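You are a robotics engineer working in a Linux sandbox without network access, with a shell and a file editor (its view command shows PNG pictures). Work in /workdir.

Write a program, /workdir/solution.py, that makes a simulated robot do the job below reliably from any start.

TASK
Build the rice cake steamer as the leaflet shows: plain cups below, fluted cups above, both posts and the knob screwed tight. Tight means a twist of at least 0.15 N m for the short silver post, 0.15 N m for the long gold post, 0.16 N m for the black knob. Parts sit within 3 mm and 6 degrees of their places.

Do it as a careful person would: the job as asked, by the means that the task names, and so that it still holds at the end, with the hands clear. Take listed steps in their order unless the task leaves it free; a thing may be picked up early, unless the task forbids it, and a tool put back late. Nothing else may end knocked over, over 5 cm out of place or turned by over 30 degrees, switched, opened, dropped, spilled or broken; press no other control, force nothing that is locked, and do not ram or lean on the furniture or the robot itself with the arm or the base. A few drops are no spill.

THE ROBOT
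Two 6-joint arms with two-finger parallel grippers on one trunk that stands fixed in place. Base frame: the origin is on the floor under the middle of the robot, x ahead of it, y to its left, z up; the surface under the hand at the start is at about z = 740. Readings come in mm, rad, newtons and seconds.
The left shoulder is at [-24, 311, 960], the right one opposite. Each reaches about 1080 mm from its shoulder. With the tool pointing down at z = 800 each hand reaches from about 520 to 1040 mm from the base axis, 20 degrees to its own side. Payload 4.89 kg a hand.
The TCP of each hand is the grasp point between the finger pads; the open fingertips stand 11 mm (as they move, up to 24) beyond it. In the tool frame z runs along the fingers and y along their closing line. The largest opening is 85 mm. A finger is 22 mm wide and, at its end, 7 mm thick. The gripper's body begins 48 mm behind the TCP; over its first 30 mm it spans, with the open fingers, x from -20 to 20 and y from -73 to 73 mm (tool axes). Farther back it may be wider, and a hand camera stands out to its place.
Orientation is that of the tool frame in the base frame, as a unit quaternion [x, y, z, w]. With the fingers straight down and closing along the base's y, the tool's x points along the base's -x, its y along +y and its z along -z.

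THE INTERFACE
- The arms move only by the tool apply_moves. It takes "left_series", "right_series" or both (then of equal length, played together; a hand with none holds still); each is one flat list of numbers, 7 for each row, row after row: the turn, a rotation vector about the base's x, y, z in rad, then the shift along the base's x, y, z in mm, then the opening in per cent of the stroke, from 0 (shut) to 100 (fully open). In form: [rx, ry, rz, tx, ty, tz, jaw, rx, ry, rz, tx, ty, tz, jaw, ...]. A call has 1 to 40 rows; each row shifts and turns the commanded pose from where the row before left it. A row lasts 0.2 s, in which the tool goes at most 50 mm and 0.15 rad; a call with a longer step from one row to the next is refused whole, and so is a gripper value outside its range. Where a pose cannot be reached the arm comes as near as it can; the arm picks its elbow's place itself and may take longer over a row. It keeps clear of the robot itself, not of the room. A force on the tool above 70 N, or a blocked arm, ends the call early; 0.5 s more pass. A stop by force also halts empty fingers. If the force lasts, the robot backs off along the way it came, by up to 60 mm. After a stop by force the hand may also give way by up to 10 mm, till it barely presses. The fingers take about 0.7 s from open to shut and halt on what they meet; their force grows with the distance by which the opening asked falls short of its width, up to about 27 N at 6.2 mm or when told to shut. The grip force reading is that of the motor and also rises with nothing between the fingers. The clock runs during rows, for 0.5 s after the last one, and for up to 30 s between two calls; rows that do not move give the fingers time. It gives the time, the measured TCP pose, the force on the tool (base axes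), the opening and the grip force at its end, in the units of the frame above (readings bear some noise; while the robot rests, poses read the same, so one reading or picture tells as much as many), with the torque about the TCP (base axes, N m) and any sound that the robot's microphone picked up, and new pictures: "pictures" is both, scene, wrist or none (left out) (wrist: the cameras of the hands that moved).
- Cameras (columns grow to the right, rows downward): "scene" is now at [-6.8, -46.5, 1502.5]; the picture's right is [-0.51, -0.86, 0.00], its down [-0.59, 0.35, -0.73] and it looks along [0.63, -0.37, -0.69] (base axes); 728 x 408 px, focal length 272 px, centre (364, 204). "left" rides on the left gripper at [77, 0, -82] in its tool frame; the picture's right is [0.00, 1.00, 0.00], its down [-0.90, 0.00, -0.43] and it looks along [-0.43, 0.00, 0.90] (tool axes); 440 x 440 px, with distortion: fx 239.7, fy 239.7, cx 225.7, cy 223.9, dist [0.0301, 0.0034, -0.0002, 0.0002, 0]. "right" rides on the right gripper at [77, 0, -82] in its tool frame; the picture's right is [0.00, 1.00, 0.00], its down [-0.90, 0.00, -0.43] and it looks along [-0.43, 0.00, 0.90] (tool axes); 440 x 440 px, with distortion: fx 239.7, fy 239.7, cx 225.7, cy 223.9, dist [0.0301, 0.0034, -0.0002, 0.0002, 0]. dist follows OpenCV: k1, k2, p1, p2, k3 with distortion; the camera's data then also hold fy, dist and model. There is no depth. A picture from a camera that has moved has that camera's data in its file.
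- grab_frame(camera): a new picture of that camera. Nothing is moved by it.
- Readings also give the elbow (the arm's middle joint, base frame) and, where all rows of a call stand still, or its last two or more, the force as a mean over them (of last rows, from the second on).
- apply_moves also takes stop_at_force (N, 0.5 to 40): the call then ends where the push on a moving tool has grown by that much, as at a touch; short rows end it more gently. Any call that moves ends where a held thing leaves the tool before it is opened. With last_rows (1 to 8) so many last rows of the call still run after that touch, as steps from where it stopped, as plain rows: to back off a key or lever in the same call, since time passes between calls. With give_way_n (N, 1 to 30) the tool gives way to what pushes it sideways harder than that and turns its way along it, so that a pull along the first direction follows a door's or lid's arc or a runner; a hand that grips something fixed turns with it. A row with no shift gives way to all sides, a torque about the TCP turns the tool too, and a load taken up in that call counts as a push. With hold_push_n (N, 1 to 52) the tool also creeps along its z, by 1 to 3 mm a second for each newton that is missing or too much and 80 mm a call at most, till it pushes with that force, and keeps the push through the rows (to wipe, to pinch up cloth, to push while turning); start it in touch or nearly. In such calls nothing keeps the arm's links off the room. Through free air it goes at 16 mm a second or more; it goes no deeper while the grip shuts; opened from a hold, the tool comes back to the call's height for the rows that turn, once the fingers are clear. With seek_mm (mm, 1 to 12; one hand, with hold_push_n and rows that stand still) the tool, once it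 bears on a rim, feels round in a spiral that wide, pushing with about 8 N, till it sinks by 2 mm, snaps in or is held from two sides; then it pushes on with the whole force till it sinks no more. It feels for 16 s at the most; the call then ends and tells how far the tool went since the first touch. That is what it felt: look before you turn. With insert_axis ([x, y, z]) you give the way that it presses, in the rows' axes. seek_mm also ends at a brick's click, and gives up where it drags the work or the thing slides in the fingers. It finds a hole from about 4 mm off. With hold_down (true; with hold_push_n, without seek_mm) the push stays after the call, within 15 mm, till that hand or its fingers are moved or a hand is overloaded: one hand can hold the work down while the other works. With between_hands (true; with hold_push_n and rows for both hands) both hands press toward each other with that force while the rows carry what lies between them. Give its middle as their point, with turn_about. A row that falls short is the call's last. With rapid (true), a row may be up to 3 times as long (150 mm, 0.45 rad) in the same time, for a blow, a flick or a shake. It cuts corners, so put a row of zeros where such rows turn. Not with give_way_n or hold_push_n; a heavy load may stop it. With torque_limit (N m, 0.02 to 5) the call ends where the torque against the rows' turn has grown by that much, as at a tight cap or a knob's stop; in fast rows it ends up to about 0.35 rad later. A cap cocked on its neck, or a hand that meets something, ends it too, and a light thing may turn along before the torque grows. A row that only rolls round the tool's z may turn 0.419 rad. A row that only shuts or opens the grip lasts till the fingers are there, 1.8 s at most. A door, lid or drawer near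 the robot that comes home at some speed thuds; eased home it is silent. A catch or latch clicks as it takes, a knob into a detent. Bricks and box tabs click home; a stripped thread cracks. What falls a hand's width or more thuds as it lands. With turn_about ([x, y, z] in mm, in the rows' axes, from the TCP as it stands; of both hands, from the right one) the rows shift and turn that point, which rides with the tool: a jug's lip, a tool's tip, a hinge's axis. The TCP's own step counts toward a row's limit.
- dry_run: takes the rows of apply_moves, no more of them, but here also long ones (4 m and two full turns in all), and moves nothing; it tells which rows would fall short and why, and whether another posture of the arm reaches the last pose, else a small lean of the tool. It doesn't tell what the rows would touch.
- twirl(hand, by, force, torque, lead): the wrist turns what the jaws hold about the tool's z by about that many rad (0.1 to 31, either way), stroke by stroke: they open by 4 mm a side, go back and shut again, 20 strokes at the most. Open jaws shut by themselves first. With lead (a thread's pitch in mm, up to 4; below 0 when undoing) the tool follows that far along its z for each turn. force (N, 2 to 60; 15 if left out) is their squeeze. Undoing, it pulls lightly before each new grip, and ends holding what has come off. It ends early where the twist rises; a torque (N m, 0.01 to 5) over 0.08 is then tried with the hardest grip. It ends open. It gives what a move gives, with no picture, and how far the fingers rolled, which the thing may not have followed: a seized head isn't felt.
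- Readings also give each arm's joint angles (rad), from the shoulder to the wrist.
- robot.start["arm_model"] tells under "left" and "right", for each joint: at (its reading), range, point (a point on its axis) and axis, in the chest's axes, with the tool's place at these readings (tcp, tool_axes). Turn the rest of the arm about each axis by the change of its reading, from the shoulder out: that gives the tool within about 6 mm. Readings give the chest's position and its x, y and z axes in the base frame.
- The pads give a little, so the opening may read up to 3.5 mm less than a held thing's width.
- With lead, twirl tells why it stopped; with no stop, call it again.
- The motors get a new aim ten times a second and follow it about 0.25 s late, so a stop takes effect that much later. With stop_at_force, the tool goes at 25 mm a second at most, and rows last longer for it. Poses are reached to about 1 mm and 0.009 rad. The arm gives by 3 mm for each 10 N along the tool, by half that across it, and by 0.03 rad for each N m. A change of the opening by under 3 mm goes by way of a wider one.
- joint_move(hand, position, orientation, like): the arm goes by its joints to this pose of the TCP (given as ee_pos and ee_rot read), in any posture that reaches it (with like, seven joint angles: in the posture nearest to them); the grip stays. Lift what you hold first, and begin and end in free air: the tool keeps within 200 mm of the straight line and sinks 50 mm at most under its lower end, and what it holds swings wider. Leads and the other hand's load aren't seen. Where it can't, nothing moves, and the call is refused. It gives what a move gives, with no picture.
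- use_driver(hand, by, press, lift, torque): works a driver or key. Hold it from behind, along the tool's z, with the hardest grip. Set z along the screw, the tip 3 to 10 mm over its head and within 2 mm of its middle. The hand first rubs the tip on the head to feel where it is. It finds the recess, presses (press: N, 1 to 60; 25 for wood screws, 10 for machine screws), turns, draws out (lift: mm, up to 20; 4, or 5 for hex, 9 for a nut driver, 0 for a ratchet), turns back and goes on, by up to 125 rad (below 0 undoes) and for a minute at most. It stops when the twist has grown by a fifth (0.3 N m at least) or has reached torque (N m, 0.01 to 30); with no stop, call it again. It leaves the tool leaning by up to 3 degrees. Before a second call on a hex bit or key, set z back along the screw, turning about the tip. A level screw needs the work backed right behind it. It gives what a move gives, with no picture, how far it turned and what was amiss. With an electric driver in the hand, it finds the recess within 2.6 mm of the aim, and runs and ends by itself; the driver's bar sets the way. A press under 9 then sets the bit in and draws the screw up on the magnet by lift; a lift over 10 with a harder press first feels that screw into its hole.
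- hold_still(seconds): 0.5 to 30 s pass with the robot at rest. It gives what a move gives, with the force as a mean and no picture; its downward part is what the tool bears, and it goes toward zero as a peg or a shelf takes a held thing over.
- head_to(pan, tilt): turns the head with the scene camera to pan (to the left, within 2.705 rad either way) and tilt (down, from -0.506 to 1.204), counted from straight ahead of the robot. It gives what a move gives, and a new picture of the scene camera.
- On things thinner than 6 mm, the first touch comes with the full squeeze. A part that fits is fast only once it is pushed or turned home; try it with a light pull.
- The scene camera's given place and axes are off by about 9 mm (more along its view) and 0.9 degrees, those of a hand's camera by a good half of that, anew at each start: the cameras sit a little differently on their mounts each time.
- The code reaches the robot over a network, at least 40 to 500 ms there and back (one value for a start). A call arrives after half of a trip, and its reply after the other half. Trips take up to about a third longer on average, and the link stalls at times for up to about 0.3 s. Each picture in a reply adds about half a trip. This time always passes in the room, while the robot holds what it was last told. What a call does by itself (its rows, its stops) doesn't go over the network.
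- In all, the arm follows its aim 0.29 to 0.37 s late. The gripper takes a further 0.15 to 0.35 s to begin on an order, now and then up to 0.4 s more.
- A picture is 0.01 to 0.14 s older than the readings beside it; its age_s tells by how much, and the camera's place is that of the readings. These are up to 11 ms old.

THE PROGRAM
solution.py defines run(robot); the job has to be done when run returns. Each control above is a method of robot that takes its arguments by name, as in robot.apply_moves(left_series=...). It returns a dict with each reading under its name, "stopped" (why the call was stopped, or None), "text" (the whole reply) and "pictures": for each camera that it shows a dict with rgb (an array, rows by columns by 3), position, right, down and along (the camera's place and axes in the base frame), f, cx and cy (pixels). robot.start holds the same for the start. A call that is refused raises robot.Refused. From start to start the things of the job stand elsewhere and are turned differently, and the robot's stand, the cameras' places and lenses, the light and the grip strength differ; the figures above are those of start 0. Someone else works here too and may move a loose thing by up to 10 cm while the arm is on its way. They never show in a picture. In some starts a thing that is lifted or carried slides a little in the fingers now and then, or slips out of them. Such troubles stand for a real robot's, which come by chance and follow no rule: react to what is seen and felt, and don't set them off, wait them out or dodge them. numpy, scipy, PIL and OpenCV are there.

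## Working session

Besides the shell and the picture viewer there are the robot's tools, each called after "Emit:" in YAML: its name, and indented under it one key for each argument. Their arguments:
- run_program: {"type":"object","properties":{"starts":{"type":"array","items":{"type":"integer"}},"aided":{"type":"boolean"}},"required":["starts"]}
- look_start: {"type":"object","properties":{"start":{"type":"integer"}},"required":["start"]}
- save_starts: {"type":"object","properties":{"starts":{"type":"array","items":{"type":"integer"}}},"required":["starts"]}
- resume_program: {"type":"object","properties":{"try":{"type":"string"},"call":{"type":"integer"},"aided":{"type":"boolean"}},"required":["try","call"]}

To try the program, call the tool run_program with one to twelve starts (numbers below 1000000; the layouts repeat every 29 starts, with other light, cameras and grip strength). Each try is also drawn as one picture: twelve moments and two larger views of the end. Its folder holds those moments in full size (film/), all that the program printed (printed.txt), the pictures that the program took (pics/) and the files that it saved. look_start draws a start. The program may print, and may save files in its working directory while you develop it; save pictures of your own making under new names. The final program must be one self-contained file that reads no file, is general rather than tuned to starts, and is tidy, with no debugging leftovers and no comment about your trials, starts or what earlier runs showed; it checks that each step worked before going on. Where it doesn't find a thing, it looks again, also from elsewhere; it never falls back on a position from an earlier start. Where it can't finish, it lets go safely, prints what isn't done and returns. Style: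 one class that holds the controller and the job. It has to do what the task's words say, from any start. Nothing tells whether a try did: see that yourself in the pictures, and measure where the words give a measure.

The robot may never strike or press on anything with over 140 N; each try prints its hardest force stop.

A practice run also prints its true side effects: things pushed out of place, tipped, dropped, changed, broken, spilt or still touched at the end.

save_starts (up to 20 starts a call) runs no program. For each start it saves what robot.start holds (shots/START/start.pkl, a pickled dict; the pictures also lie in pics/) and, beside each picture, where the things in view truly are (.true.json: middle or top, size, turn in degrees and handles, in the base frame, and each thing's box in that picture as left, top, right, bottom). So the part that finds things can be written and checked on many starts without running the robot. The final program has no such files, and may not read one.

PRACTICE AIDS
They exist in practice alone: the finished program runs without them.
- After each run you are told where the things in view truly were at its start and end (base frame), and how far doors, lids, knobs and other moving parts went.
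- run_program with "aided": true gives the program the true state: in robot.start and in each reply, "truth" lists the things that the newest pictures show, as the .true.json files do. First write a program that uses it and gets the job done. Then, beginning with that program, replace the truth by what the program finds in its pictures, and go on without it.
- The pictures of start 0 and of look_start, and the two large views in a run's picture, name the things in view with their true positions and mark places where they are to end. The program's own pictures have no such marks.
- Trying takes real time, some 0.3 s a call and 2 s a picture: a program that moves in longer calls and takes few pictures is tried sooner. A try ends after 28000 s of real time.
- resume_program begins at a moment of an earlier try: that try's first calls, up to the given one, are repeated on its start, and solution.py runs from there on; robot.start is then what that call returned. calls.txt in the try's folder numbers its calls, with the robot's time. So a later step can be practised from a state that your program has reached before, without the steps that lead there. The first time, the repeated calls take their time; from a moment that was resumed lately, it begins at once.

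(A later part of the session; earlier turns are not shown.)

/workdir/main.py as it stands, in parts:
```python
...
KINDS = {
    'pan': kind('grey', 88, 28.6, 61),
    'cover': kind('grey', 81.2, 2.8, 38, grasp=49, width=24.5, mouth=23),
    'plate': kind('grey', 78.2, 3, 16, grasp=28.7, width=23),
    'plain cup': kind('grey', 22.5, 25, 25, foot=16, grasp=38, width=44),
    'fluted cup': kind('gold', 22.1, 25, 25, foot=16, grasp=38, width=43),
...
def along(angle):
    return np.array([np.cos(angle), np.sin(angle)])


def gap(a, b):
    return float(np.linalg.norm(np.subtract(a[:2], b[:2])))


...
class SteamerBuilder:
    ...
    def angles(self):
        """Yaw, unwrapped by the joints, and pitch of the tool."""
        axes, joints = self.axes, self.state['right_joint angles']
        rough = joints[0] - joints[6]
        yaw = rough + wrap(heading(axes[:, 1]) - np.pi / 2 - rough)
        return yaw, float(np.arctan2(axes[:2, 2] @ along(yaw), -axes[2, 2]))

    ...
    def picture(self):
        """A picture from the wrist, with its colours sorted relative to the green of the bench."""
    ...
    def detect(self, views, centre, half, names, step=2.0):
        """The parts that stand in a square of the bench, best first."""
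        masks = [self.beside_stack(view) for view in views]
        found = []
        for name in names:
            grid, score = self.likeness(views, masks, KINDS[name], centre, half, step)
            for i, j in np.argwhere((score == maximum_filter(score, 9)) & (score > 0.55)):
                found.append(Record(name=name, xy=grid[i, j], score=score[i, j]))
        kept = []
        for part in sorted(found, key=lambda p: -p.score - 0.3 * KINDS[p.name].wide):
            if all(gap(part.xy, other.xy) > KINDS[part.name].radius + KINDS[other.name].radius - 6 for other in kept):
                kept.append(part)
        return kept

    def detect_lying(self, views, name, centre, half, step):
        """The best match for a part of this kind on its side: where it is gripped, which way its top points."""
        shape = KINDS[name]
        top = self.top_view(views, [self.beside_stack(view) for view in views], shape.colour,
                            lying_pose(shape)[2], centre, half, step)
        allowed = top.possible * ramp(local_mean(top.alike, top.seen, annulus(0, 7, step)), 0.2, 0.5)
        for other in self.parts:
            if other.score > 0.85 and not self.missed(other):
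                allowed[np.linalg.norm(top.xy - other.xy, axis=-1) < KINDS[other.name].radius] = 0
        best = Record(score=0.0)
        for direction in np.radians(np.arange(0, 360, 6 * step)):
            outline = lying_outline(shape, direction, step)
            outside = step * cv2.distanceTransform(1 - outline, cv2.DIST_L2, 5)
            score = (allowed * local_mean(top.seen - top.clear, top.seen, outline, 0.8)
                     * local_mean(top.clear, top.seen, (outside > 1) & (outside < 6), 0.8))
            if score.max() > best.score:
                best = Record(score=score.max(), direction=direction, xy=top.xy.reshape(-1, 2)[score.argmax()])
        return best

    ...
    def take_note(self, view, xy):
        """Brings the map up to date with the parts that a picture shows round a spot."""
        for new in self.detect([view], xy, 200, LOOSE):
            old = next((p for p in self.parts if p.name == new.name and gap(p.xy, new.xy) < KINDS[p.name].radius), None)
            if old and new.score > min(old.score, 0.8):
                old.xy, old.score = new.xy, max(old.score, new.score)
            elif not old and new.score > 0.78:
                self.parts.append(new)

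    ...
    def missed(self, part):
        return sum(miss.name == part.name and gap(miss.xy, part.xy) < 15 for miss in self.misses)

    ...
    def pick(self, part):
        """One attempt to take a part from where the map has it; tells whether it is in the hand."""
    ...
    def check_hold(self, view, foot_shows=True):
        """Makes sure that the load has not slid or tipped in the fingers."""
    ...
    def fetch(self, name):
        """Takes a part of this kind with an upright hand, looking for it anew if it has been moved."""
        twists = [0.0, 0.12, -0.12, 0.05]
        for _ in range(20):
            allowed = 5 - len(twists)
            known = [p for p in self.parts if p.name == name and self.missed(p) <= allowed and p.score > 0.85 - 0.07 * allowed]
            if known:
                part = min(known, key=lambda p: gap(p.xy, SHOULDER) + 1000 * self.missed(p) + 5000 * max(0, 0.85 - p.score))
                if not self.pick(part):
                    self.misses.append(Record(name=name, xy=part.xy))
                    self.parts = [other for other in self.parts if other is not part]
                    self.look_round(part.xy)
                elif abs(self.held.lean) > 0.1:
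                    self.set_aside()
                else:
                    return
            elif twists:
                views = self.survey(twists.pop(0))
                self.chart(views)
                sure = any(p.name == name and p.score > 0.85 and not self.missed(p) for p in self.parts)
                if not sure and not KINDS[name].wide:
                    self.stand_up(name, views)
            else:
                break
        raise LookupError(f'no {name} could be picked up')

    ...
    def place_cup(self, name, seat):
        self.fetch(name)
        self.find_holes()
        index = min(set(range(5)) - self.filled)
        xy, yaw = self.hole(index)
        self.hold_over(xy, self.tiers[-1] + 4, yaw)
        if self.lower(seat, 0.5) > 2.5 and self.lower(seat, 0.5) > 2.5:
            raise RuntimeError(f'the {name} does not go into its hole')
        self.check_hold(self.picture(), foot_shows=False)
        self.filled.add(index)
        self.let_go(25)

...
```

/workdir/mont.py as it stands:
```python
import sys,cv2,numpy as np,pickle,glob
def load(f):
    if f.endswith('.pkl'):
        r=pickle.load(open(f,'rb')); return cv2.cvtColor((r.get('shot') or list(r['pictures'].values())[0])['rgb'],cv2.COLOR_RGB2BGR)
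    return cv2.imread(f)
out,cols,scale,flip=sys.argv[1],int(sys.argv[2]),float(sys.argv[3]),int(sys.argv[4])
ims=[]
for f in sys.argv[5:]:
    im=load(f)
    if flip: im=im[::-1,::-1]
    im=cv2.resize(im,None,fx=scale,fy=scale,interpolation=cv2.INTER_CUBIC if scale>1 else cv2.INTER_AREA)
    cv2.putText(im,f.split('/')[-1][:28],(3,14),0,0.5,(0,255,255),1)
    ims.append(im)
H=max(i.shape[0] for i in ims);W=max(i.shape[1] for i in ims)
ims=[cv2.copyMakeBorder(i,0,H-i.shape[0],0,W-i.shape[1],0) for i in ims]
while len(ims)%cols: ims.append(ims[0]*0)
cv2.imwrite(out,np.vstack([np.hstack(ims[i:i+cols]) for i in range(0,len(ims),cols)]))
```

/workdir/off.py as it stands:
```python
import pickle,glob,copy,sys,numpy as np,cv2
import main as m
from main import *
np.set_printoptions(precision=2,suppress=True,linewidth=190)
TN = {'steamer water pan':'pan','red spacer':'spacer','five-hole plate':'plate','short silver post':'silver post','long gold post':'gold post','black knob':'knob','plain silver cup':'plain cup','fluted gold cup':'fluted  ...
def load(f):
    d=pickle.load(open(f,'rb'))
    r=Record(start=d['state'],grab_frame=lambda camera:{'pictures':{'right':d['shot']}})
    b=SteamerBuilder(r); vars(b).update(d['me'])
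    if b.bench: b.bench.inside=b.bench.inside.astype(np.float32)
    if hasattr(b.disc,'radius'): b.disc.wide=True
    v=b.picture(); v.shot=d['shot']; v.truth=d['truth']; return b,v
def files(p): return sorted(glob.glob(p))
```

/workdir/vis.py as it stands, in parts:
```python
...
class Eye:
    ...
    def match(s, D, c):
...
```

```bash
cd /workdir && python3 - <<'E'
s=open('main.py').read()
s=s.replace("(score == maximum_filter(score, 9)) & (score > 0.55))","(score == maximum_filter(score, 9)) & (score > (0.55 if KINDS[name].wide else 0.68)))")
s=s.replace("elif not old and new.score > 0.78:","elif not old and (new.score > 0.78 or gap(new.xy, xy) < 15):")
s=s.replace("if other.score > 0.85 and not self.missed(other):","if other.score > 0.8 and not self.missed(other):")
s=s.replace("""            allowed = 5 - len(twists)
            known = [p for p in self.parts if p.name == name and self.missed(p) <= allowed and p.score > 0.85 - 0.07 * allowed]
""","""            known = [p for p in self.parts if p.name == name and self.missed(p) <= 5 - len(twists)]
""")
s=s.replace("""                if not self.pick(part):
                    self.misses""","""                doubtful = part.score < 0.8 and not self.missed(part)
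                if doubtful or not self.pick(part):
                    self.misses""")
s=s.replace("sure = any(p.name == name and p.score > 0.85 and not","sure = any(p.name == name and p.score > 0.8 and not")
open('main.py','w').write(s)
E
cat > thand.py <<'E'
from off import *
for f in sum([files(r+'/v*'+sys.argv[1]+'.pkl') for r in sys.argv[2:]],[]):
    b,v=load(f)
    if not b.held: continue
    name=b.held.name; s=KINDS[name]; b.picky=True
    T=min([t for t in v.truth if TN.get(t['name'])==name],key=lambda t:np.linalg.norm(t['centre']-b.tcp),default=None)
    of=b.fit_rings; R=[]
    def fr(view,mask,rings,o,*a,**k):
        r=of(view,mask,rings,o,*a,**k); R.append((r,o)); return r
    b.fit_rings=fr
    try: b.check_hold(v,sys.argv[1]!='place_cup'); res='ok'
    except RuntimeError as e: res='REJECT'
    if R: r,o=R[0]; print(f[5:-15],name,'sup %.2f'%r.support,'d',r.origin-o,'tilt %.1f'%np.degrees(r.tilt),'true',T and T['tilt'],'pitch %.0f'%np.degrees(b.angles[1]),res)
E
python3 thand.py place_cup runs/016_start9 runs/016_start3 runs/015_start0 runs/015_start3;python3 thand.py find_stack runs/016_start9 runs/016_start3 runs/015_start0 
```

```text
016_start9/v014 plain cup sup 0.72 d [ 0.41 -0.03  0.2 ] tilt 0.8 true 0 pitch 0 ok
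016_start9/v016 plain cup sup 0.91 d [-0.73 -1.79 -0.91] tilt 1.5 true 0 pitch -0 ok
016_start9/v018 plain cup sup 0.96 d [-0.53 -1.28 -1.1 ] tilt 0.9 true 0 pitch 0 ok
016_start9/v020 plain cup sup 0.91 d [ 1.07 -0.91 -1.23] tilt 1.7 true 1 pitch -0 ok
016_start9/v023 plain cup sup 0.76 d [ 0.14  0.08 -0.11] tilt 1.7 true 1 pitch -0 ok
016_start9/v024 plain cup sup 0.80 d [-0.29  1.33  1.88] tilt 0.8 true 0 pitch 0 ok
016_start9/v036 fluted cup sup 0.55 d [ 2.19 -0.41 -2.46] tilt 9.4 true 8 pitch -0 REJECT
016_start9/v037 fluted cup sup 0.66 d [-0.84 -1.56 -2.15] tilt 1.6 true 0 pitch -0 ok
016_start9/v039 fluted cup sup 0.65 d [ 1.74 -1.82 -2.64] tilt 0.4 true 0 pitch -0 ok
016_start9/v041 fluted cup sup 0.65 d [0.1  0.05 1.2 ] tilt 3.0 true 3 pitch -0 ok
016_start9/v043 fluted cup sup 0.47 d [-0.16  1.16 -0.84] tilt 12.5 true 1 pitch -0 REJECT
016_start3/v012 plain cup sup 0.62 d [-1.15 -0.06  2.49] tilt 2.7 true 0 pitch 0 ok
016_start3/v014 plain cup sup 0.80 d [-0.16 -0.67  0.63] tilt 1.7 true 1 pitch 0 ok
016_start3/v015 plain cup sup 0.79 d [ 0.09 -0.06  0.58] tilt 0.9 true 0 pitch -0 ok
016_start3/v017 plain cup sup 0.96 d [0.17 0.14 0.77] tilt 1.7 true 0 pitch -0 ok
016_start9/v0045 spacer sup 0.95 d [ 0.04 -0.02 -0.14] tilt 1.1 true 0 pitch 0 ok
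016_start9/v0068 plate sup 0.94 d [-0.27  0.18 -0.07] tilt 0.2 true 13 pitch 13 ok
016_start9/v0089 silver post sup 0.95 d [-1.18  0.79  1.26] tilt 0.6 true 0 pitch 0 ok
016_start9/v0144 plain cup sup 0.88 d [ 0.48 -0.32 -0.04] tilt 0.7 true 0 pitch 0 ok
016_start9/v0161 plain cup sup 0.83 d [ 0.65 -0.44  0.49] tilt 0.6 true 0 pitch -0 ok
016_start9/v0183 plain cup sup 0.90 d [ 0.49 -0.33 -0.29] tilt 0.8 true 1 pitch 0 ok
016_start9/v0200 plain cup sup 0.89 d [ 0.56 -0.38 -0.36] tilt 0.7 true 1 pitch 0 ok
016_start9/v0226 plain cup sup 0.86 d [ 0.71 -0.47 -0.15] tilt 0.8 true 0 pitch 0 ok
016_start9/v0243 plain cup sup 0.84 d [ 0.62 -0.41  0.  ] tilt 0.7 true 0 pitch -0 ok
016_start9/v0285 plate sup 0.88 d [-0.01  0.01  0.13] tilt 0.4 true 12 pitch 13 ok
016_start9/v0304 gold post sup 0.91 d [-1.39  0.94  1.64] tilt 0.8 true 0 pitch 0 ok
016_start9/v0355 fluted cup sup 0.75 d [ 1.45 -0.97  0.51] tilt 6.9 true 7 pitch 0 REJECT
016_start9/v0373 fluted cup sup 0.68 d [ 1.13 -0.75 -0.99] tilt 1.0 true 1 pitch -0 ok
016_start9/v0390 fluted cup sup 0.68 d [ 1.36 -0.92 -1.34] tilt 0.2 true 0 pitch 0 ok
016_start9/v0407 fluted cup sup 0.76 d [ 1.53 -1.03 -1.56] tilt 1.1 true 1 pitch 0 ok
016_start9/v0428 fluted cup sup 0.77 d [ 1.47 -0.97 -1.18] tilt 0.5 true 0 pitch 0 ok
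016_start9/v0447 cover sup 0.94 d [-0.12  0.08  0.12] tilt 0.3 true 12 pitch 12 ok
016_start3/v0033 spacer sup 1.00 d [ 0.49 -0.3   0.1 ] tilt 1.1 true 1 pitch -0 ok
016_start3/v0052 plate sup 0.83 d [-0.26  0.16  0.68] tilt 0.3 true 13 pitch 12 ok
016_start3/v0071 silver post sup 0.78 d [-1.14  0.72  1.33] tilt 0.5 true 0 pitch 0 ok
016_start3/v0120 plain cup sup 0.92 d [ 1.   -0.62 -0.18] tilt 1.4 true 1 pitch -0 ok
016_start3/v0137 plain cup sup 0.92 d [ 0.82 -0.51  0.1 ] tilt 0.7 true 1 pitch -0 ok
016_start3/v0154 plain cup sup 0.84 d [ 0.41 -0.26  0.05] tilt 0.8 true 0 pitch 0 ok
016_start3/v0171 plain cup sup 0.83 d [ 0.74 -0.46 -0.14] tilt 0.9 true 0 pitch 0 ok
015_start0/v0033 spacer sup 0.93 d [-1.54  0.93  0.82] tilt 1.1 true 20 pitch 20 ok
015_start0/v0052 plate sup 0.90 d [ 0.06 -0.04  0.11] tilt 0.5 true 20 pitch 20 ok
015_start0/v0071 silver post sup 0.79 d [-1.1   0.67  1.18] tilt 0.9 true 20 pitch 20 ok
015_start0/v0122 plain cup sup 0.88 d [ 0.51 -0.31  0.25] tilt 0.1 true 20 pitch 20 ok
015_start0/v0140 plain cup sup 0.87 d [ 0.69 -0.42  0.13] tilt 0.8 true 20 pitch 20 ok
015_start0/v0158 plain cup sup 0.83 d [ 1.02 -0.63 -0.07] tilt 0.2 true 20 pitch 20 ok
015_start0/v0176 plain cup sup 0.84 d [ 0.42 -0.25  0.15] tilt 0.1 true 20 pitch 20 ok
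015_start0/v0194 plain cup sup 0.92 d [ 0.53 -0.32 -0.06] tilt 0.1 true 20 pitch 20 ok
015_start0/v0212 plate sup 0.93 d [ 0.06 -0.04  0.6 ] tilt 1.1 true 20 pitch 20 ok
015_start0/v0230 gold post sup 0.91 d [-0.88  0.54  0.9 ] tilt 0.5 true 20 pitch 20 ok
015_start0/v0281 fluted cup sup 0.72 d [ 1.65 -1.01 -0.5 ] tilt 1.3 true 20 pitch 20 ok
015_start0/v0299 fluted cup sup 0.73 d [ 1.45 -0.9  -0.9 ] tilt 1.9 true 20 pitch 20 ok
015_start0/v0317 fluted cup sup 0.80 d [ 1.69 -1.02 -0.97] tilt 1.1 true 20 pitch 20 ok
015_start0/v0335 fluted cup sup 0.74 d [ 2.13 -1.3  -0.9 ] tilt 1.2 true 20 pitch 20 ok
015_start0/v0353 fluted cup sup 0.85 d [ 1.46 -0.88 -0.5 ] tilt 1.7 true 20 pitch 20 ok
015_start0/v0371 cover sup 0.90 d [ 0.14 -0.09  0.45] tilt 0.7 true 21 pitch 20 ok
```

```bash
cd /workdir && python3 mont.py /tmp/m.png 3 1 1 $(ls runs/016_start9/v*place_cup.pkl | tail -5) $(ls runs/016_start9/v*place_cup.pkl | sed -n 5p)
```

```text
(no output)
```

View /tmp/m.png

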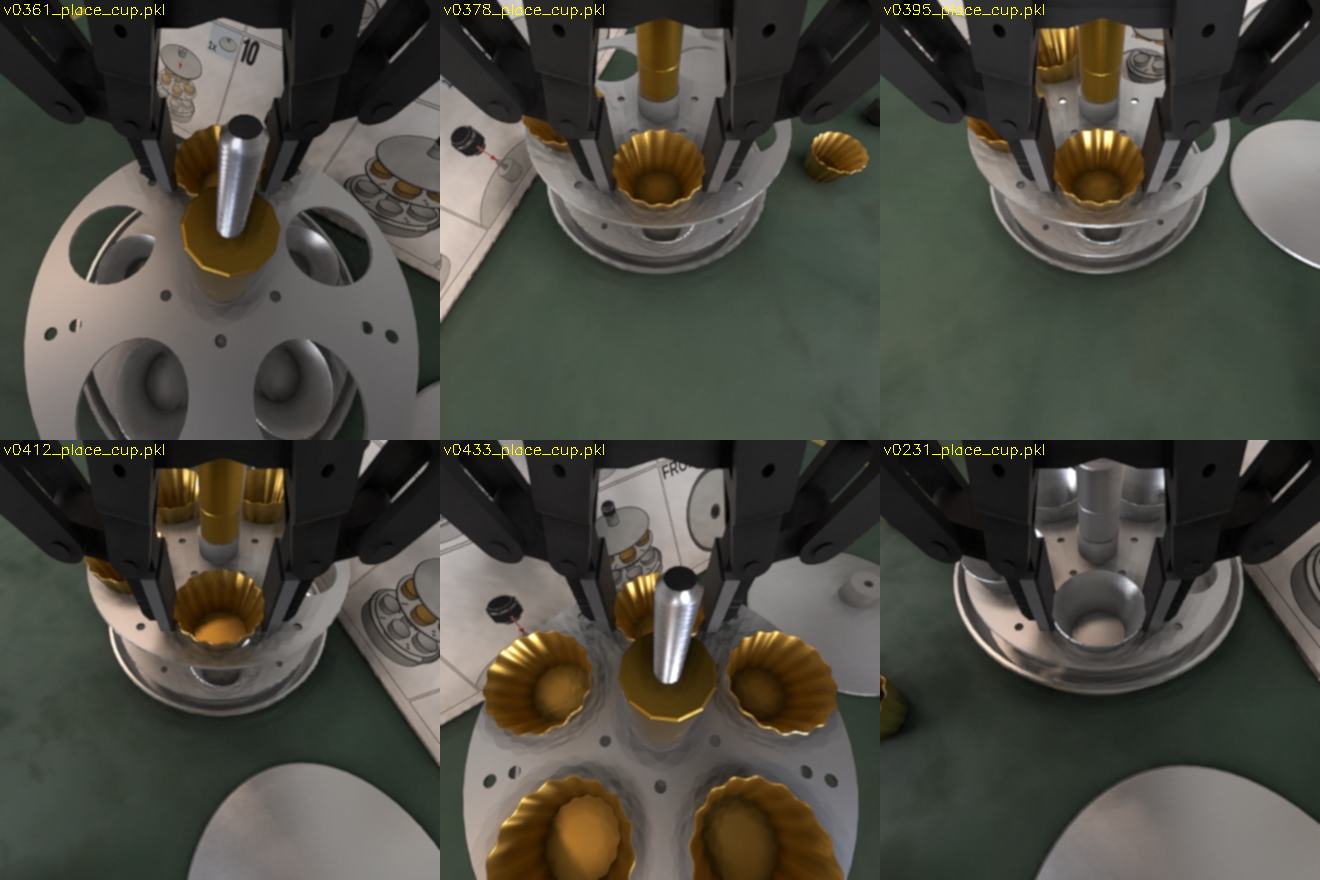

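```bash
cd /workdir && python3 - <<'E'
s=open('main.py').read()
s=s.replace("""        self.check_hold(self.picture(), foot_shows=False)
""","""        if along(yaw) @ (xy - self.axis) < 0:    # else the post hides the cup
            self.check_hold(self.picture(), foot_shows=False)
""")
open('main.py','w').write(s)
E
cat > show.py <<'E'
import sys,re,numpy as np
for d in sys.argv[1:]:
    print('==',d); out=[]
    for l in open(d+'/log.txt'):
        l=l.strip(); w=l.split()
        if l.startswith('#'):
            last=l[:22]
            if 'stopped' in l and 'force on the tool changed' not in l and 'torque grew' not in l or 'sound' in l or 'heard' in l: out.append(l[:40]+l[l.index('q7'):][:200])
            if 'seek_mm' in l: out.append(w[0]+' seek')
            continue
        if w[1]=='fit':
            if w[2]=='check_hold':
                t=float(w[w.index('tilt')+1]); tt=float(w[-1]) if 'true' in w else 0
                if float(w[3])<0.5 or float(w[5])>3.5 or t>3 or tt>3: out.append(l)
            elif w[2]=='find_stack':
                e=np.array(re.search(r'\[(.*)\]',l)[1].split(),float) if '[' in l else np.zeros(1)
                if float(w[3])<0.65 or float(w[5])>2 or np.abs(e).max()>1.5: out.append(l)
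            elif w[2]=='measure':
                if float(w[3])<0.55: out.append(l)
            continue
        if w[1]=='measure':
            m=re.match(r'.*err \[(.*)\]',l)
            if m and np.abs(np.array(m[1].split(),float)).max()<1.3 or l.count('[')==2 and 'err' not in l and 'NONE' not in l: continue
        if w[1]=='holes' and (len(w)<4 or abs(float(w[3]))<1.3) and abs(float(w[2]))<1.5: continue
        if w[1]=='lower' and 'cup' in l and abs(float(w[-1]))<1.3: continue
        if w[1]=='chart': out.append(f'{w[0]} chart {l.count("(")}'); continue
        out.append(l[:200])
    print(' | '.join(out)); print('  end',last)
E
cat main.py dev.py > solution.py
```

```text
(no output)
```

Emit:
run_program:
  starts: [1,4,3,10]
  aided: true

```text
start 1: the program ran to its end; ended at 967 s after 414 calls; force stops 0; side effects: none; picture: runs/018_start1/film.png
truly, at the start (base frame, mm): steamer water pan middle [764.0, -483.0, 770.0], turned -145.0 degrees; red spacer middle [1055.0, -250.0, 752.0], turned -73.0 degrees; five-hole plate middle [933.0, -346.0, 748.0], turned -135.0 degrees; plain silver cup middle [603.0, -308.0, 753.0], turned -53.0 degrees; plain silver cup middle [512.0, -389.0, 753.0], turned 131.0 degrees; plain silver cup middle [361.0, -584.0, 753.0], turned -40.0 degrees; plain silver cup middle [420.0, -519.0, 753.0], turned 162.0 degrees; plain silver cup middle [410.0, -717.0, 753.0], turned -48.0 degrees; five-hole plate middle [884.0, -156.0, 748.0], turned -110.0 degrees; fluted gold cup middle [626.0, -389.0, 753.0], turned 1.0 degrees; fluted gold cup middle [576.0, -457.0, 753.0], turned 162.0 degrees; fluted gold cup middle [496.0, -559.0, 753.0], turned 162.0 degrees; fluted gold cup middle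 [451.0, -625.0, 753.0], turned 76.0 degrees; fluted gold cup middle [497.0, -740.0, 753.0], turned 55.0 degrees; cone drip cover middle [632.0, -637.0, 759.0], turned 137.0 degrees; short silver post middle [667.0, -292.0, 771.0], turned -29.0 degrees
truly, at the end (base frame, mm): steamer water pan middle [775.0, -485.0, 770.0], turned -148.0 degrees; red spacer middle [775.0, -486.0, 760.0], turned -76.0 degrees; five-hole plate middle [775.0, -486.0, 830.0], turned -118.0 degrees; plain silver cup middle [724.0, -497.0, 775.0], turned -9.0 degrees; plain silver cup middle [749.0, -441.0, 775.0], turned 104.0 degrees; five-hole plate middle [775.0, -486.0, 780.0], turned -114.0 degrees; fluted gold cup middle [821.0, -511.0, 823.0], turned 2.0 degrees; fluted gold cup middle [724.0, -493.0, 825.0], turned -157.0 degrees; fluted gold cup middle [753.0, -439.0, 825.0], turned 107.0 degrees; cone drip cover middle [775.0, -486.0, 879.0], turned 131.0 degrees; short silver post middle [775.0, -485.0, 819.0], turned -50.0 degrees; long gold post middle [775.0, -485.0, 874.0], turned -37.0 degrees; black knob middle [775.0, -485.0, 910.0], turned -74.0 degrees; leaflet middle [924.0, -630.0, 873.0], turned -136.0 degrees
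Setback: the plain cup does not go into its hole.
The steamer is built.

start 4: the program ran to its end; ended at 911 s after 390 calls; force stops 0; side effects: none; picture: runs/018_start4/film.png
truly, at the start (base frame, mm): steamer water pan middle [770.0, -497.0, 770.0], turned -134.0 degrees; red spacer middle [922.0, -260.0, 752.0], turned -63.0 degrees; five-hole plate middle [1053.0, -313.0, 748.0], turned 132.0 degrees; plain silver cup middle [615.0, -388.0, 753.0], turned 84.0 degrees; plain silver cup middle [512.0, -422.0, 753.0], turned -7.0 degrees; plain silver cup middle [741.0, -263.0, 753.0], turned 161.0 degrees; plain silver cup middle [436.0, -506.0, 753.0], turned -164.0 degrees; plain silver cup middle [391.0, -570.0, 753.0], turned -160.0 degrees; five-hole plate middle [854.0, -105.0, 748.0], turned 146.0 degrees; fluted gold cup middle [708.0, -345.0, 753.0], turned -153.0 degrees; fluted gold cup middle [595.0, -468.0, 753.0], turned 138.0 degrees; fluted gold cup middle [315.0, -630.0, 753.0], turned -101.0 degrees; fluted gold cup middle [509.0, -539.0, 753.0], turned -38.0 degrees; fluted gold cup middle [409.0, -671.0, 753.0], turned -71.0 degrees; cone drip cover middle [614.0, -640.0, 759.0], turned 140.0 degrees; short silver post middle [953.0, -366.0, 771.0], turned 137.0 degrees
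truly, at the end (base frame, mm): steamer water pan middle [772.0, -503.0, 770.0], turned -137.0 degrees; red spacer middle [772.0, -503.0, 760.0], turned -65.0 degrees; five-hole plate middle [772.0, -504.0, 830.0], turned 135.0 degrees; plain silver cup middle [741.0, -544.0, 775.0], turned 152.0 degrees; plain silver cup middle [724.0, -486.0, 774.0], turned 7.0 degrees; plain silver cup middle [802.0, -546.0, 775.0], turned 140.0 degrees; plain silver cup middle [774.0, -451.0, 775.0], turned 136.0 degrees; five-hole plate middle [773.0, -503.0, 780.0], turned 142.0 degrees; fluted gold cup middle [796.0, -550.0, 823.0], turned 177.0 degrees; fluted gold cup middle [726.0, -480.0, 824.0], turned -30.0 degrees; fluted gold cup middle [780.0, -452.0, 825.0], turned -143.0 degrees; cone drip cover middle [772.0, -503.0, 879.0], turned 123.0 degrees; black knob middle [772.0, -503.0, 910.0], turned -163.0 degrees; leaflet middle [928.0, -623.0, 873.0], turned -135.0 degrees
The steamer is built.

start 3: the program ran to its end; ended at 997 s after 431 calls; force stops 0; side effects: none; picture: runs/018_start3/film.png
truly, at the start (base frame, mm): steamer water pan middle [772.0, -481.0, 770.0], turned -144.0 degrees; red spacer middle [694.0, -376.0, 752.0], turned 13.0 degrees; five-hole plate middle [933.0, -346.0, 748.0], turned -135.0 degrees; plain silver cup middle [571.0, -365.0, 753.0], turned 121.0 degrees; plain silver cup middle [720.0, -326.0, 753.0], turned -130.0 degrees; plain silver cup middle [469.0, -467.0, 753.0], turned 24.0 degrees; plain silver cup middle [367.0, -490.0, 753.0], turned 110.0 degrees; plain silver cup middle [346.0, -600.0, 753.0], turned 75.0 degrees; five-hole plate middle [866.0, -129.0, 748.0], turned 59.0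 degrees; fluted gold cup middle [676.0, -268.0, 753.0], turned 19.0 degrees; fluted gold cup middle [609.0, -437.0, 753.0], turned 153.0 degrees; fluted gold cup middle [434.0, -714.0, 753.0], turned 12.0 degrees; fluted gold cup middle [480.0, -576.0, 753.0], turned -140.0 degrees; fluted gold cup middle [530.0, -749.0, 753.0], turned -58.0 degrees; cone drip cover middle [626.0, -633.0, 759.0], turned 135.0 degrees; short silver post middle [750.0, -218.0, 771.0], turned -72.0 degrees
truly, at the end (base frame, mm): steamer water pan middle [788.0, -450.0, 770.0], turned -149.0 degrees; red spacer middle [788.0, -451.0, 760.0], turned 53.0 degrees; five-hole plate middle [788.0, -451.0, 830.0], turned -178.0 degrees; plain silver cup middle [746.0, -480.0, 775.0], turned -139.0 degrees; plain silver cup middle [803.0, -500.0, 773.0], turned -133.0 degrees; plain silver cup middle [747.0, -419.0, 775.0], turned 8.0 degrees; five-hole plate middle [788.0, -450.0, 780.0], turned 53.0 degrees; fluted gold cup middle [790.0, -503.0, 825.0], turned -36.0 degrees; fluted gold cup middle [817.0, -408.0, 824.0], turned 60.0 degrees; fluted gold cup middle [756.0, -410.0, 825.0], turned -7.0 degrees; fluted gold cup middle [739.0, -469.0, 823.0], turned -8.0 degrees; cone drip cover middle [788.0, -451.0, 879.0], turned 115.0 degrees; short silver post middle [788.0, -450.0, 819.0], turned -94.0 degrees; long gold post middle [788.0, -450.0, 874.0], turned -111.0 degrees; black knob middle [788.0, -450.0, 910.0], turned -104.0 degrees; leaflet middle [928.0, -623.0, 873.0], turned -135.0 degrees
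The steamer is built.

start 10: the program ran to its end; ended at 1004 s after 420 calls; force stops 0; side effects: none; picture: runs/018_start10/film.png
truly, at the start (base frame, mm): steamer water pan middle [805.0, -452.0, 770.0], turned -133.0 degrees; red spacer middle [850.0, -259.0, 752.0], turned -35.0 degrees; five-hole plate middle [996.0, -274.0, 748.0], turned 140.0 degrees; plain silver cup middle [578.0, -366.0, 753.0], turned 135.0 degrees; plain silver cup middle [605.0, -295.0, 753.0], turned 161.0 degrees; plain silver cup middle [467.0, -497.0, 753.0], turned 177.0 degrees; plain silver cup middle [602.0, -821.0, 753.0], turned -139.0 degrees; plain silver cup middle [404.0, -570.0, 753.0], turned 72.0 degrees; five-hole plate middle [887.0, -114.0, 748.0], turned 40.0 degrees; fluted gold cup middle [645.0, -417.0, 753.0], turned 139.0 degrees; fluted gold cup middle [684.0, -350.0, 753.0], turned 160.0 degrees; fluted gold cup middle [540.0, -534.0, 753.0], turned -47.0 degrees; fluted gold cup middle [519.0, -701.0, 753.0], turned -133.0 degrees; fluted gold cup middle [588.0, -472.0, 753.0], turned 138.0 degrees; cone drip cover middle [635.0, -634.0, 759.0], turned 139.0 degrees; short silver post middle [747.0, -224.0, 771.0], turned -72.0 degrees
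truly, at the end (base frame, mm): steamer water pan middle [807.0, -454.0, 770.0], turned -142.0 degrees; red spacer middle [807.0, -454.0, 760.0], turned -45.0 degrees; five-hole plate middle [807.0, -454.0, 830.0], turned 98.0 degrees; plain silver cup middle [782.0, -409.0, 774.0], turned 62.0 degrees; plain silver cup middle [756.0, -464.0, 775.0], turned -158.0 degrees; five-hole plate middle [807.0, -454.0, 780.0], turned 29.0 degrees; fluted gold cup middle [784.0, -407.0, 824.0], turned 140.0 degrees; fluted gold cup middle [756.0, -461.0, 825.0], turned 146.0 degrees; fluted gold cup middle [798.0, -505.0, 825.0], turned 101.0 degrees; cone drip cover middle [808.0, -455.0, 879.0], turned 127.0 degrees; short silver post middle [807.0, -454.0, 819.0], turned -99.0 degrees; long gold post middle [807.0, -454.0, 874.0], turned -84.0 degrees; black knob middle [807.0, -454.0, 910.0], turned -99.0 degrees; leaflet middle [928.0, -623.0, 873.0], turned -135.0 degrees
Setback: the fluted cup does not go into its hole.
The steamer is built.
```

```bash
cd /workdir; python3 show.py runs/018_*
```

```text
== runs/018_start1
23 calib True 739.90 [-4.   3.8 13.9] [-0.2 12.7  1.3] | 23 chart 19 | 30 ASIDE spacer -0.50 | 34 at [ 816. -284.] | 46 lower spacer -0.00 | 62 lower plate 28.00 | 64 lower plate 13.90 | #66 t=165.2 put_on_rod<persist rows=3 {'q7=0.279 ['the right tool went since the first touch: [0.6, -0.2, -13.9]', 'stopped in row 3 (right hand): it sank and bears again, or is held from two sides; the commanded pose is now the measured on | #66 seek | 77 fit find_stack 1.00 d 2.86 grow -0.01 err [0.  0.5] | 80 lower silver post 8.10 | 111 TIGHT silver post 25.38 z -0.20 [4, 3, 11, 13, 13, 14, 21, 21, 26] | 166 lower plain cup 8.51 | 167 lower plain cup 8.51 | 167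 WITHDRAW | 169 ASIDE plain cup 0.00 | 173 at [ 696. -340.] | 199 fit find_stack 1.00 d 2.05 grow 0.03 err [ 0.3 -0.7] | 217 lower plate -0.10 | 230 lower gold post -0.60 | 263 TIGHT gold post 25.54 z -1.00 [4, 8, 5, 8, 13, 11, 15, 15, 20, 21, 17, 30] | 274 fit find_stack 0.99 d 3.17 grow 0.09 err [-0.3 -0.1] | 274 holes -7.18 0.63 | 306 lower fluted cup 1.31 | 350 lower cover -0.10 | 364 lower knob 5.80 | #366 t=854.0 put_on_rod<persist rows=3 {q7=0.288 ['the right tool went since the first touch: [-0.2, 3.6, -5.9]', 'stopped in row 3 (right hand): it sank and bears again, or is held from two sides; the commanded pose is now the measured one | #366 seek | 407 TIGHT knob 38.18 z -0.90 [6, 5, 6, 12, 9, 13, 14, 13, 14, 17, 17, 32] | 409 WITHDRAW
  end #413 t=966.7 move<trav
== runs/018_start10
23 calib True 739.94 [ 4.3 -2.1  0.3] [  2.2   4.6 -11. ] | 23 chart 19 | 35 lower spacer 52.40 | 37 lower spacer 38.00 | #39 t=99.7 put_on_rod<persist rows=3 {'hq7=0.284 ['the right tool went since the first touch: [-0.1, -1.1, -37.8]', 'stopped in row 3 (right hand): it sank and bears again, or is held from two sides; the commanded pose is now the measured o | #39 seek | 55 lower plate 28.00 | 57 lower plate 14.00 | #59 t=142.4 put_on_rod<persist rows=3 {'q7=0.286 ['the right tool went since the first touch: [0.5, 0.9, -14.0]', 'stopped in row 3 (right hand): it sank and bears again, or is held from two sides; the commanded pose is now the measured one | #59 seek | 72 lower silver post 9.10 | #74 t=176.8 put_on_rod<persist rows=3 {'q7=0.283 ['the right tool went since the first touch: [1.1, 0.8, -9.0]', 'stopped in row 3 (right hand): it sank and bears again, or is held from two sides; the commanded pose is now the measured one' | #74 seek | 103 TIGHT silver post 25.41 z -1.04 [2,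 1, 5, 9, 15, 20, 21, 28] | 114 fit find_stack 1.00 d 2.35 grow 0.26 err [0.4 0.7] | 114 holes -3.54 -0.49 | 134 fit measure 0.38 d 8.64 grow -7.68 | 134 measure plain cup [ 458. -656.] NONE [602.0, -821.0, 753.0] | 188 ASIDE plate -0.20 | 192 at [ 872. -244.] | 203 lower plate -0.09 | 217 lower gold post -0.10 | 248 TIGHT gold post 25.50 z 0.36 [3, 4, 10, 7, 16, 16, 18, 19, 20, 28] | 259 holes -4.79 -0.88 | 276 lower fluted cup 8.20 | 277 lower fluted cup 8.00 | 277 WITHDRAW | 279 ASIDE fluted cup 0.00 | 283 at [ 844. -296.] | 355 lower cover -0.10 | 369 lower knob -0.40 | 413 TIGHT knob 38.39 z -1.04 [5, 7, 7, 10, 6, 9, 11, 11, 12, 15, 17, 18, 18, 19, 28] | 415 WITHDRAW
  end #419 t=1003.1 move<tra
== runs/018_start3
23 calib True 740.78 [-0.5 -5.   4.2] [-1.5 10.9 -8.2] | 23 chart 19 | 32 fit find_stack 0.21 d 6.63 grow -0.04 err [ -5.4 -26.6] | 37 lower spacer 37.79 | 39 lower spacer 0.09 | 55 lower plate -0.20 | 68 lower silver post 7.90 | 109 TIGHT silver post 26.03 z -5.48 [5, 7, 7, 15, 14, 20, 18, 20, 14, 14, 10, 11, 12, 10, 8, 12, 5, 18, 27] | 120 fit find_stack 1.00 d 2.65 grow 0.42 err [ 0.5 -0.1] | 120 holes -2.49 -0.57 | 157 measure plain cup [ 510. -502.] NONE [571.0, -365.0, 753.0] | 186 lower plain cup 1.31 | 190 TAKEOUT plain cup 22.50 4 | 194 ASIDE plain cup 0.00 | 198 at [ 804. -292.] | 225 lower plate 29.00 | #227 t=524.3 put_on_rod<persist rows=3 {q7=0.682 ['the right tool went since the first touch: [-2.5, -0.3, -29.0]', 'stopped in row 3 (right hand): it sank and bears again, or is held from two sides; the commanded pose is now the measured o | #227 seek | 241 lower gold post -0.40 | 278 TIGHT gold post 25.73 z -1.88 [5, 4, 10, 9, 12, 14, 18, 18, 15, 12, 12, 19, 20, 17, 15, 25] | 289 holes -15.66 -0.66 | 335 fit check_hold 0.65 d 1.44 grow 0.00 fluted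 cup tilt 3.41 true 0.75 | 362 fit find_stack 0.64 d 0.56 grow 0.00 err [-0.6  0.4] | 364 lower cover -0.10 | 378 lower knob 5.80 | #380 t=877.5 put_on_rod<persist rows=3 {q7=0.337 ['the right tool went since the first touch: [1.3, 4.8, -6.2]', 'stopped in row 3 (right hand): it sank and bears again, or is held from two sides; the commanded pose is now the measured one' | #380 seek | 424 TIGHT knob 38.46 z -0.98 [6, 1, 2, 8, 5, 2, 13, 14, 19, 14, 20, 22, 22, 12, 23] | 426 WITHDRAW | 431 fit find_stack 1.00 d 2.87 grow 0.50 err [-0.6 -0.3]
  end #430 t=996.2 move<trav
== runs/018_start4
23 calib True 740.01 [ 1.2  8.6 -6.6] [-4.2 -5.4  1.1] | 23 chart 19 | 34 lower spacer 0.10 | 49 lower plate 0.00 | 62 lower silver post -0.10 | 91 TIGHT silver post 25.41 z -1.41 [2, 4, 3, 11, 16, 15, 14, 24] | 122 fit measure 0.28 d 1.90 grow 0.08 | 122 measure plain cup [ 282. -692.] NONE [512.0, -422.0, 753.0] | 174 ASIDE plate -0.45 | 178 at [ 868. -224.] | 189 lower plate -0.20 | 193 fit measure 0.32 d 4.44 grow -0.73 | 193 measure gold post [ 480. -552.] NONE [901.0, -376.0, 776.0] | 197 fit measure 0.00 d 11.91 grow 6.29 | 197 measure gold post [ 520. -494.] NONE [901.0, -376.0, 776.0] | 210 lower gold post 8.30 | 239 TIGHT gold post 25.36 z -1.31 [3, 5, 6, 12, 15, 16, 23] | 250 fit find_stack 1.00 d 2.05 grow 0.32 err [-0.1 -0.7] | 250 holes -3.75 -0.13 | 281 fit check_hold 0.80 d 3.65 grow 0.00 fluted cup tilt 0.23 true 0.06 | 324 lower cover -0.10 | 337 lower knob -0.30 | 383 TIGHT knob 38.42 z -1.81 [3, 5, 5, 10, 14, 14, 13, 13, 11, 16, 15, 18, 20, 16, 18, 20, 25] | 385 WITHDRAW
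  end #389 t=910.1 move<trav
```

View /workdir/runs/018_start3/film.png

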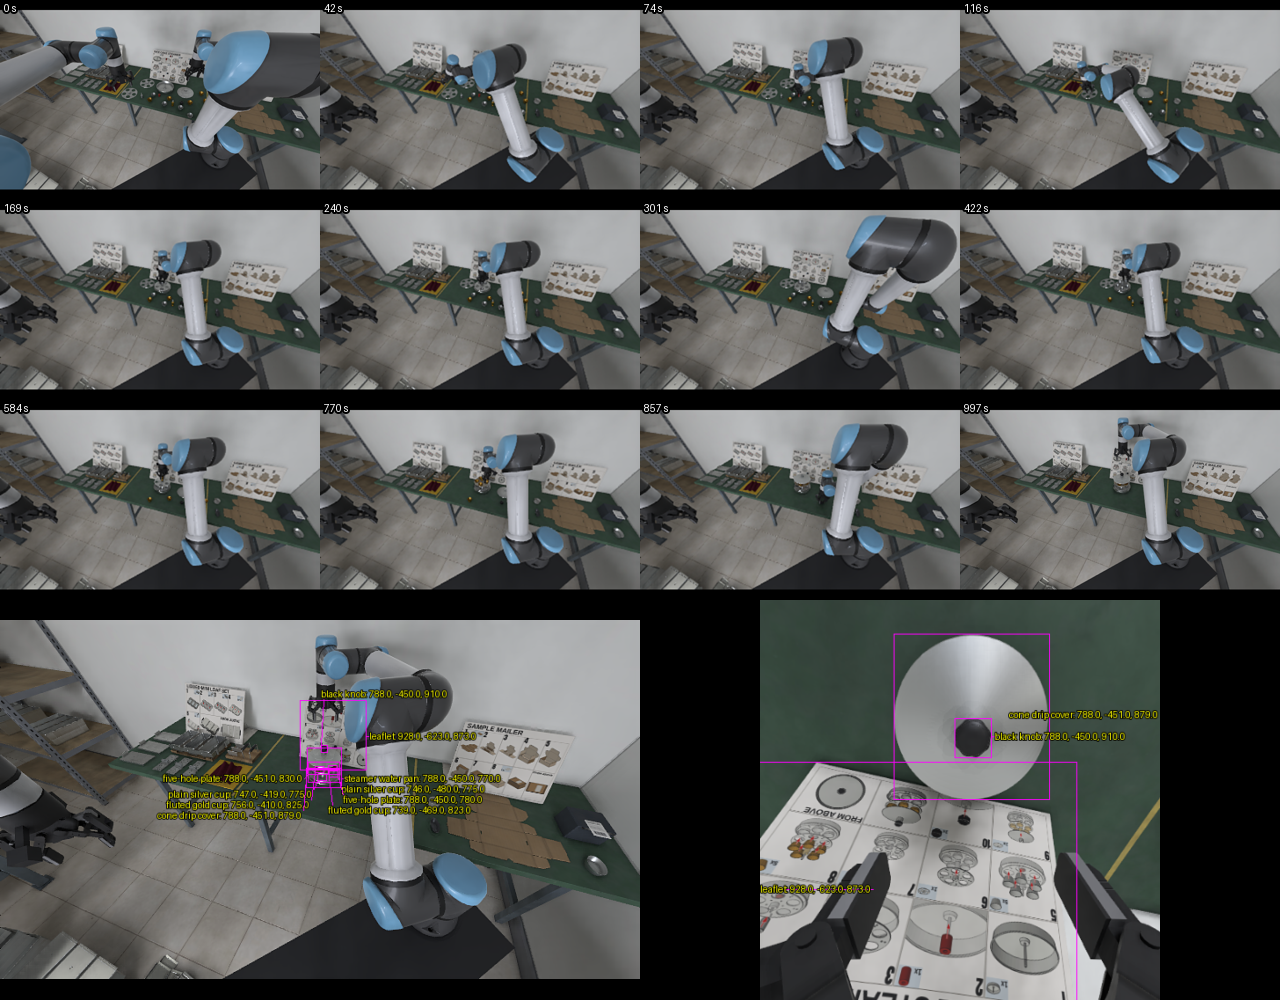

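```bash
cd /workdir && cat hist.py; for s in 3 1 4 10; do echo == $s; python3 hist.py runs/018_start$s pan | cut -c1-100; python3 hist.py runs/018_start$s plate 40 500| cut -c1-150; done
```

```text
from off import *
run,name=sys.argv[1],sys.argv[2]; lo=int(sys.argv[3]) if len(sys.argv)>3 else 0; hi=int(sys.argv[4]) if len(sys.argv)>4 else 9999
last=None
for f in files(run+'/v*.pkl'):
    n=int(f.split('/')[-1][1:5])
    if not lo<=n<=hi: continue
    d=pickle.load(open(f,'rb')); ax=d['me']['axis']
    T=[(*map(int,t['centre']),t['tilt'],int(t['yaw'])) for t in d['truth'] if TN.get(t['name'])==name and (len(sys.argv)>5 or ax is not None and gap(t['centre'],ax)<80 and t['centre'][2]<930)]
    if T!=last and T: print(f.split('/')[-1][1:-4],T)
    last=T
== 3
0025_pick [(772, -481, 770, 0, -144)]
0028_pick [(784, -453, 770, 0, -145)]
0113_pick [(786, -454, 770, 0, -146)]
0138_place_cup [(785, -454, 770, 0, -146)]
0153_place_cup [(784, -454, 770, 0, -146)]
0172_place_cup [(786, -454, 770, 0, -145)]
0190_find_stack [(786, -452, 770, 0, -145)]
0200_pick [(787, -451, 770, 0, -145)]
0214_find_stack [(787, -451, 770, 0, -144)]
0231_pick [(787, -452, 770, 0, -144)]
0282_pick [(787, -452, 770, 0, -145)]
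0296_pick [(787, -453, 770, 0, -145)]
0353_find_stack [(788, -453, 770, 0, -145)]
0427_withdraw [(788, -450, 770, 0, -149)]
0052_find_stack [(787, -456, 890, 13, 59)]
0059_pick [(784, -453, 780, 0, 59)]
0113_pick [(787, -454, 780, 0, 56)]
0127_pick [(786, -454, 780, 0, 56)]
0138_place_cup [(785, -454, 780, 0, 56)]
0142_pick [(786, -454, 780, 0, 56)]
0153_place_cup [(785, -454, 780, 0, 56)]
0172_place_cup [(787, -454, 780, 0, 57)]
0190_find_stack [(786, -452, 780, 0, 57)]
0200_pick [(787, -451, 780, 0, 58)]
0214_find_stack [(787, -452, 780, 0, 58)]
0231_pick [(787, -452, 830, 0, -165), (787, -452, 780, 0, 58)]
0282_pick [(787, -453, 830, 0, -171), (787, -453, 780, 0, 57)]
0320_place_cup [(787, -454, 830, 0, -171), (788, -453, 780, 0, 57)]
0353_find_stack [(788, -454, 830, 0, -171), (788, -453, 780, 0, 57)]
0427_withdraw [(788, -451, 830, 0, -178), (788, -450, 780, 0, 53)]
== 1
0025_pick [(764, -483, 770, 0, -145)]
0050_find_stack [(765, -484, 770, 0, -145)]
0070_pick [(766, -487, 770, 0, -145)]
0115_pick [(766, -488, 770, 0, -145)]
0128_pick [(767, -488, 770, 0, -145)]
0142_pick [(767, -487, 770, 0, -145)]
0152_place_cup [(767, -486, 770, 0, -145)]
0188_place_cup [(768, -486, 770, 0, -145)]
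0192_pick [(768, -485, 770, 0, -145)]
0221_pick [(769, -485, 770, 0, -145)]
0267_pick [(773, -487, 770, 0, -147)]
0307_place_cup [(773, -486, 770, 0, -147)]
0410_withdraw [(775, -485, 770, 0, -148)]
0059_find_stack [(769, -487, 889, 13, -111)]
0070_pick [(767, -487, 780, 0, -109)]
0115_pick [(766, -489, 780, 0, -111)]
0142_pick [(766, -488, 780, 0, -110)]
0152_place_cup [(766, -487, 780, 0, -110)]
0188_place_cup [(768, -486, 780, 0, -111)]
0221_pick [(770, -486, 830, 0, -109), (769, -486, 780, 0, -111)]
0267_pick [(773, -487, 830, 0, -115), (772, -487, 780, 0, -113)]
0296_pick [(773, -487, 830, 0, -116), (772, -487, 780, 0, -113)]
0311_pick [(773, -487, 830, 0, -116), (773, -487, 780, 0, -113)]
0338_find_stack [(773, -486, 830, 0, -115), (773, -486, 780, 0, -113)]
0410_withdraw [(775, -486, 830, 0, -118), (775, -486, 780, 0, -114)]
== 4
0025_pick [(770, -497, 770, 0, -134)]
0095_pick [(771, -497, 770, 0, -134)]
0118_place_cup [(771, -498, 770, 0, -134)]
0136_place_cup [(771, -499, 770, 0, -134)]
0167_find_stack [(770, -500, 770, 0, -135)]
0243_pick [(771, -502, 770, 0, -136)]
0312_find_stack [(772, -503, 770, 0, -136)]
0386_withdraw [(772, -503, 770, 0, -137)]
0047_find_stack [(774, -500, 890, 13, 146)]
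0053_pick [(771, -497, 780, 0, 146)]
0095_pick [(771, -497, 780, 0, 145)]
0118_place_cup [(771, -498, 780, 0, 145)]
0140_pick [(771, -499, 780, 0, 145)]
0167_find_stack [(771, -500, 780, 0, 144)]
0193_pick [(770, -500, 830, 0, 147), (771, -500, 780, 0, 144)]
0243_pick [(771, -503, 830, 0, 143), (771, -502, 780, 0, 143)]
0256_pick [(771, -503, 830, 0, 143), (772, -502, 780, 0, 143)]
0312_find_stack [(772, -503, 830, 0, 144), (772, -503, 780, 0, 143)]
0386_withdraw [(772, -504, 830, 0, 135), (773, -503, 780, 0, 142)]
== 10
0025_pick [(805, -452, 770, 0, -133)]
0043_find_stack [(807, -453, 770, 0, -133)]
0063_pick [(806, -454, 770, 0, -133)]
0107_pick [(807, -457, 770, 0, -135)]
0121_pick [(805, -456, 770, 0, -135)]
0134_pick [(804, -455, 770, 0, -134)]
0149_place_cup [(806, -456, 770, 0, -135)]
0164_place_cup [(806, -455, 770, 0, -135)]
0252_pick [(808, -455, 770, 0, -137)]
0266_pick [(807, -454, 770, 0, -136)]
0285_find_stack [(808, -454, 770, 0, -136)]
0326_place_cup [(807, -454, 770, 0, -136)]
0416_withdraw [(807, -454, 770, 0, -142)]
0052_find_stack [(812, -459, 891, 13, 40)]
0063_pick [(806, -454, 780, 0, 39)]
0107_pick [(807, -457, 780, 0, 36)]
0121_pick [(806, -456, 780, 0, 36)]
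0134_pick [(805, -455, 780, 0, 37)]
0149_place_cup [(806, -456, 780, 0, 37)]
0164_place_cup [(806, -455, 780, 0, 36)]
0207_pick [(806, -455, 830, 0, 111), (806, -455, 780, 0, 36)]
0252_pick [(808, -454, 830, 0, 106), (808, -455, 780, 0, 34)]
0266_pick [(807, -453, 830, 0, 107), (808, -454, 780, 0, 35)]
0301_pick [(808, -453, 830, 0, 107), (808, -454, 780, 0, 35)]
0312_place_cup [(808, -453, 830, 0, 107), (808, -453, 780, 0, 35)]
0326_place_cup [(807, -454, 830, 0, 107), (807, -454, 780, 0, 35)]
0343_find_stack [(807, -454, 830, 0, 108), (807, -454, 780, 0, 35)]
0416_withdraw [(807, -454, 830, 0, 98), (807, -454, 780, 0, 29)]
```

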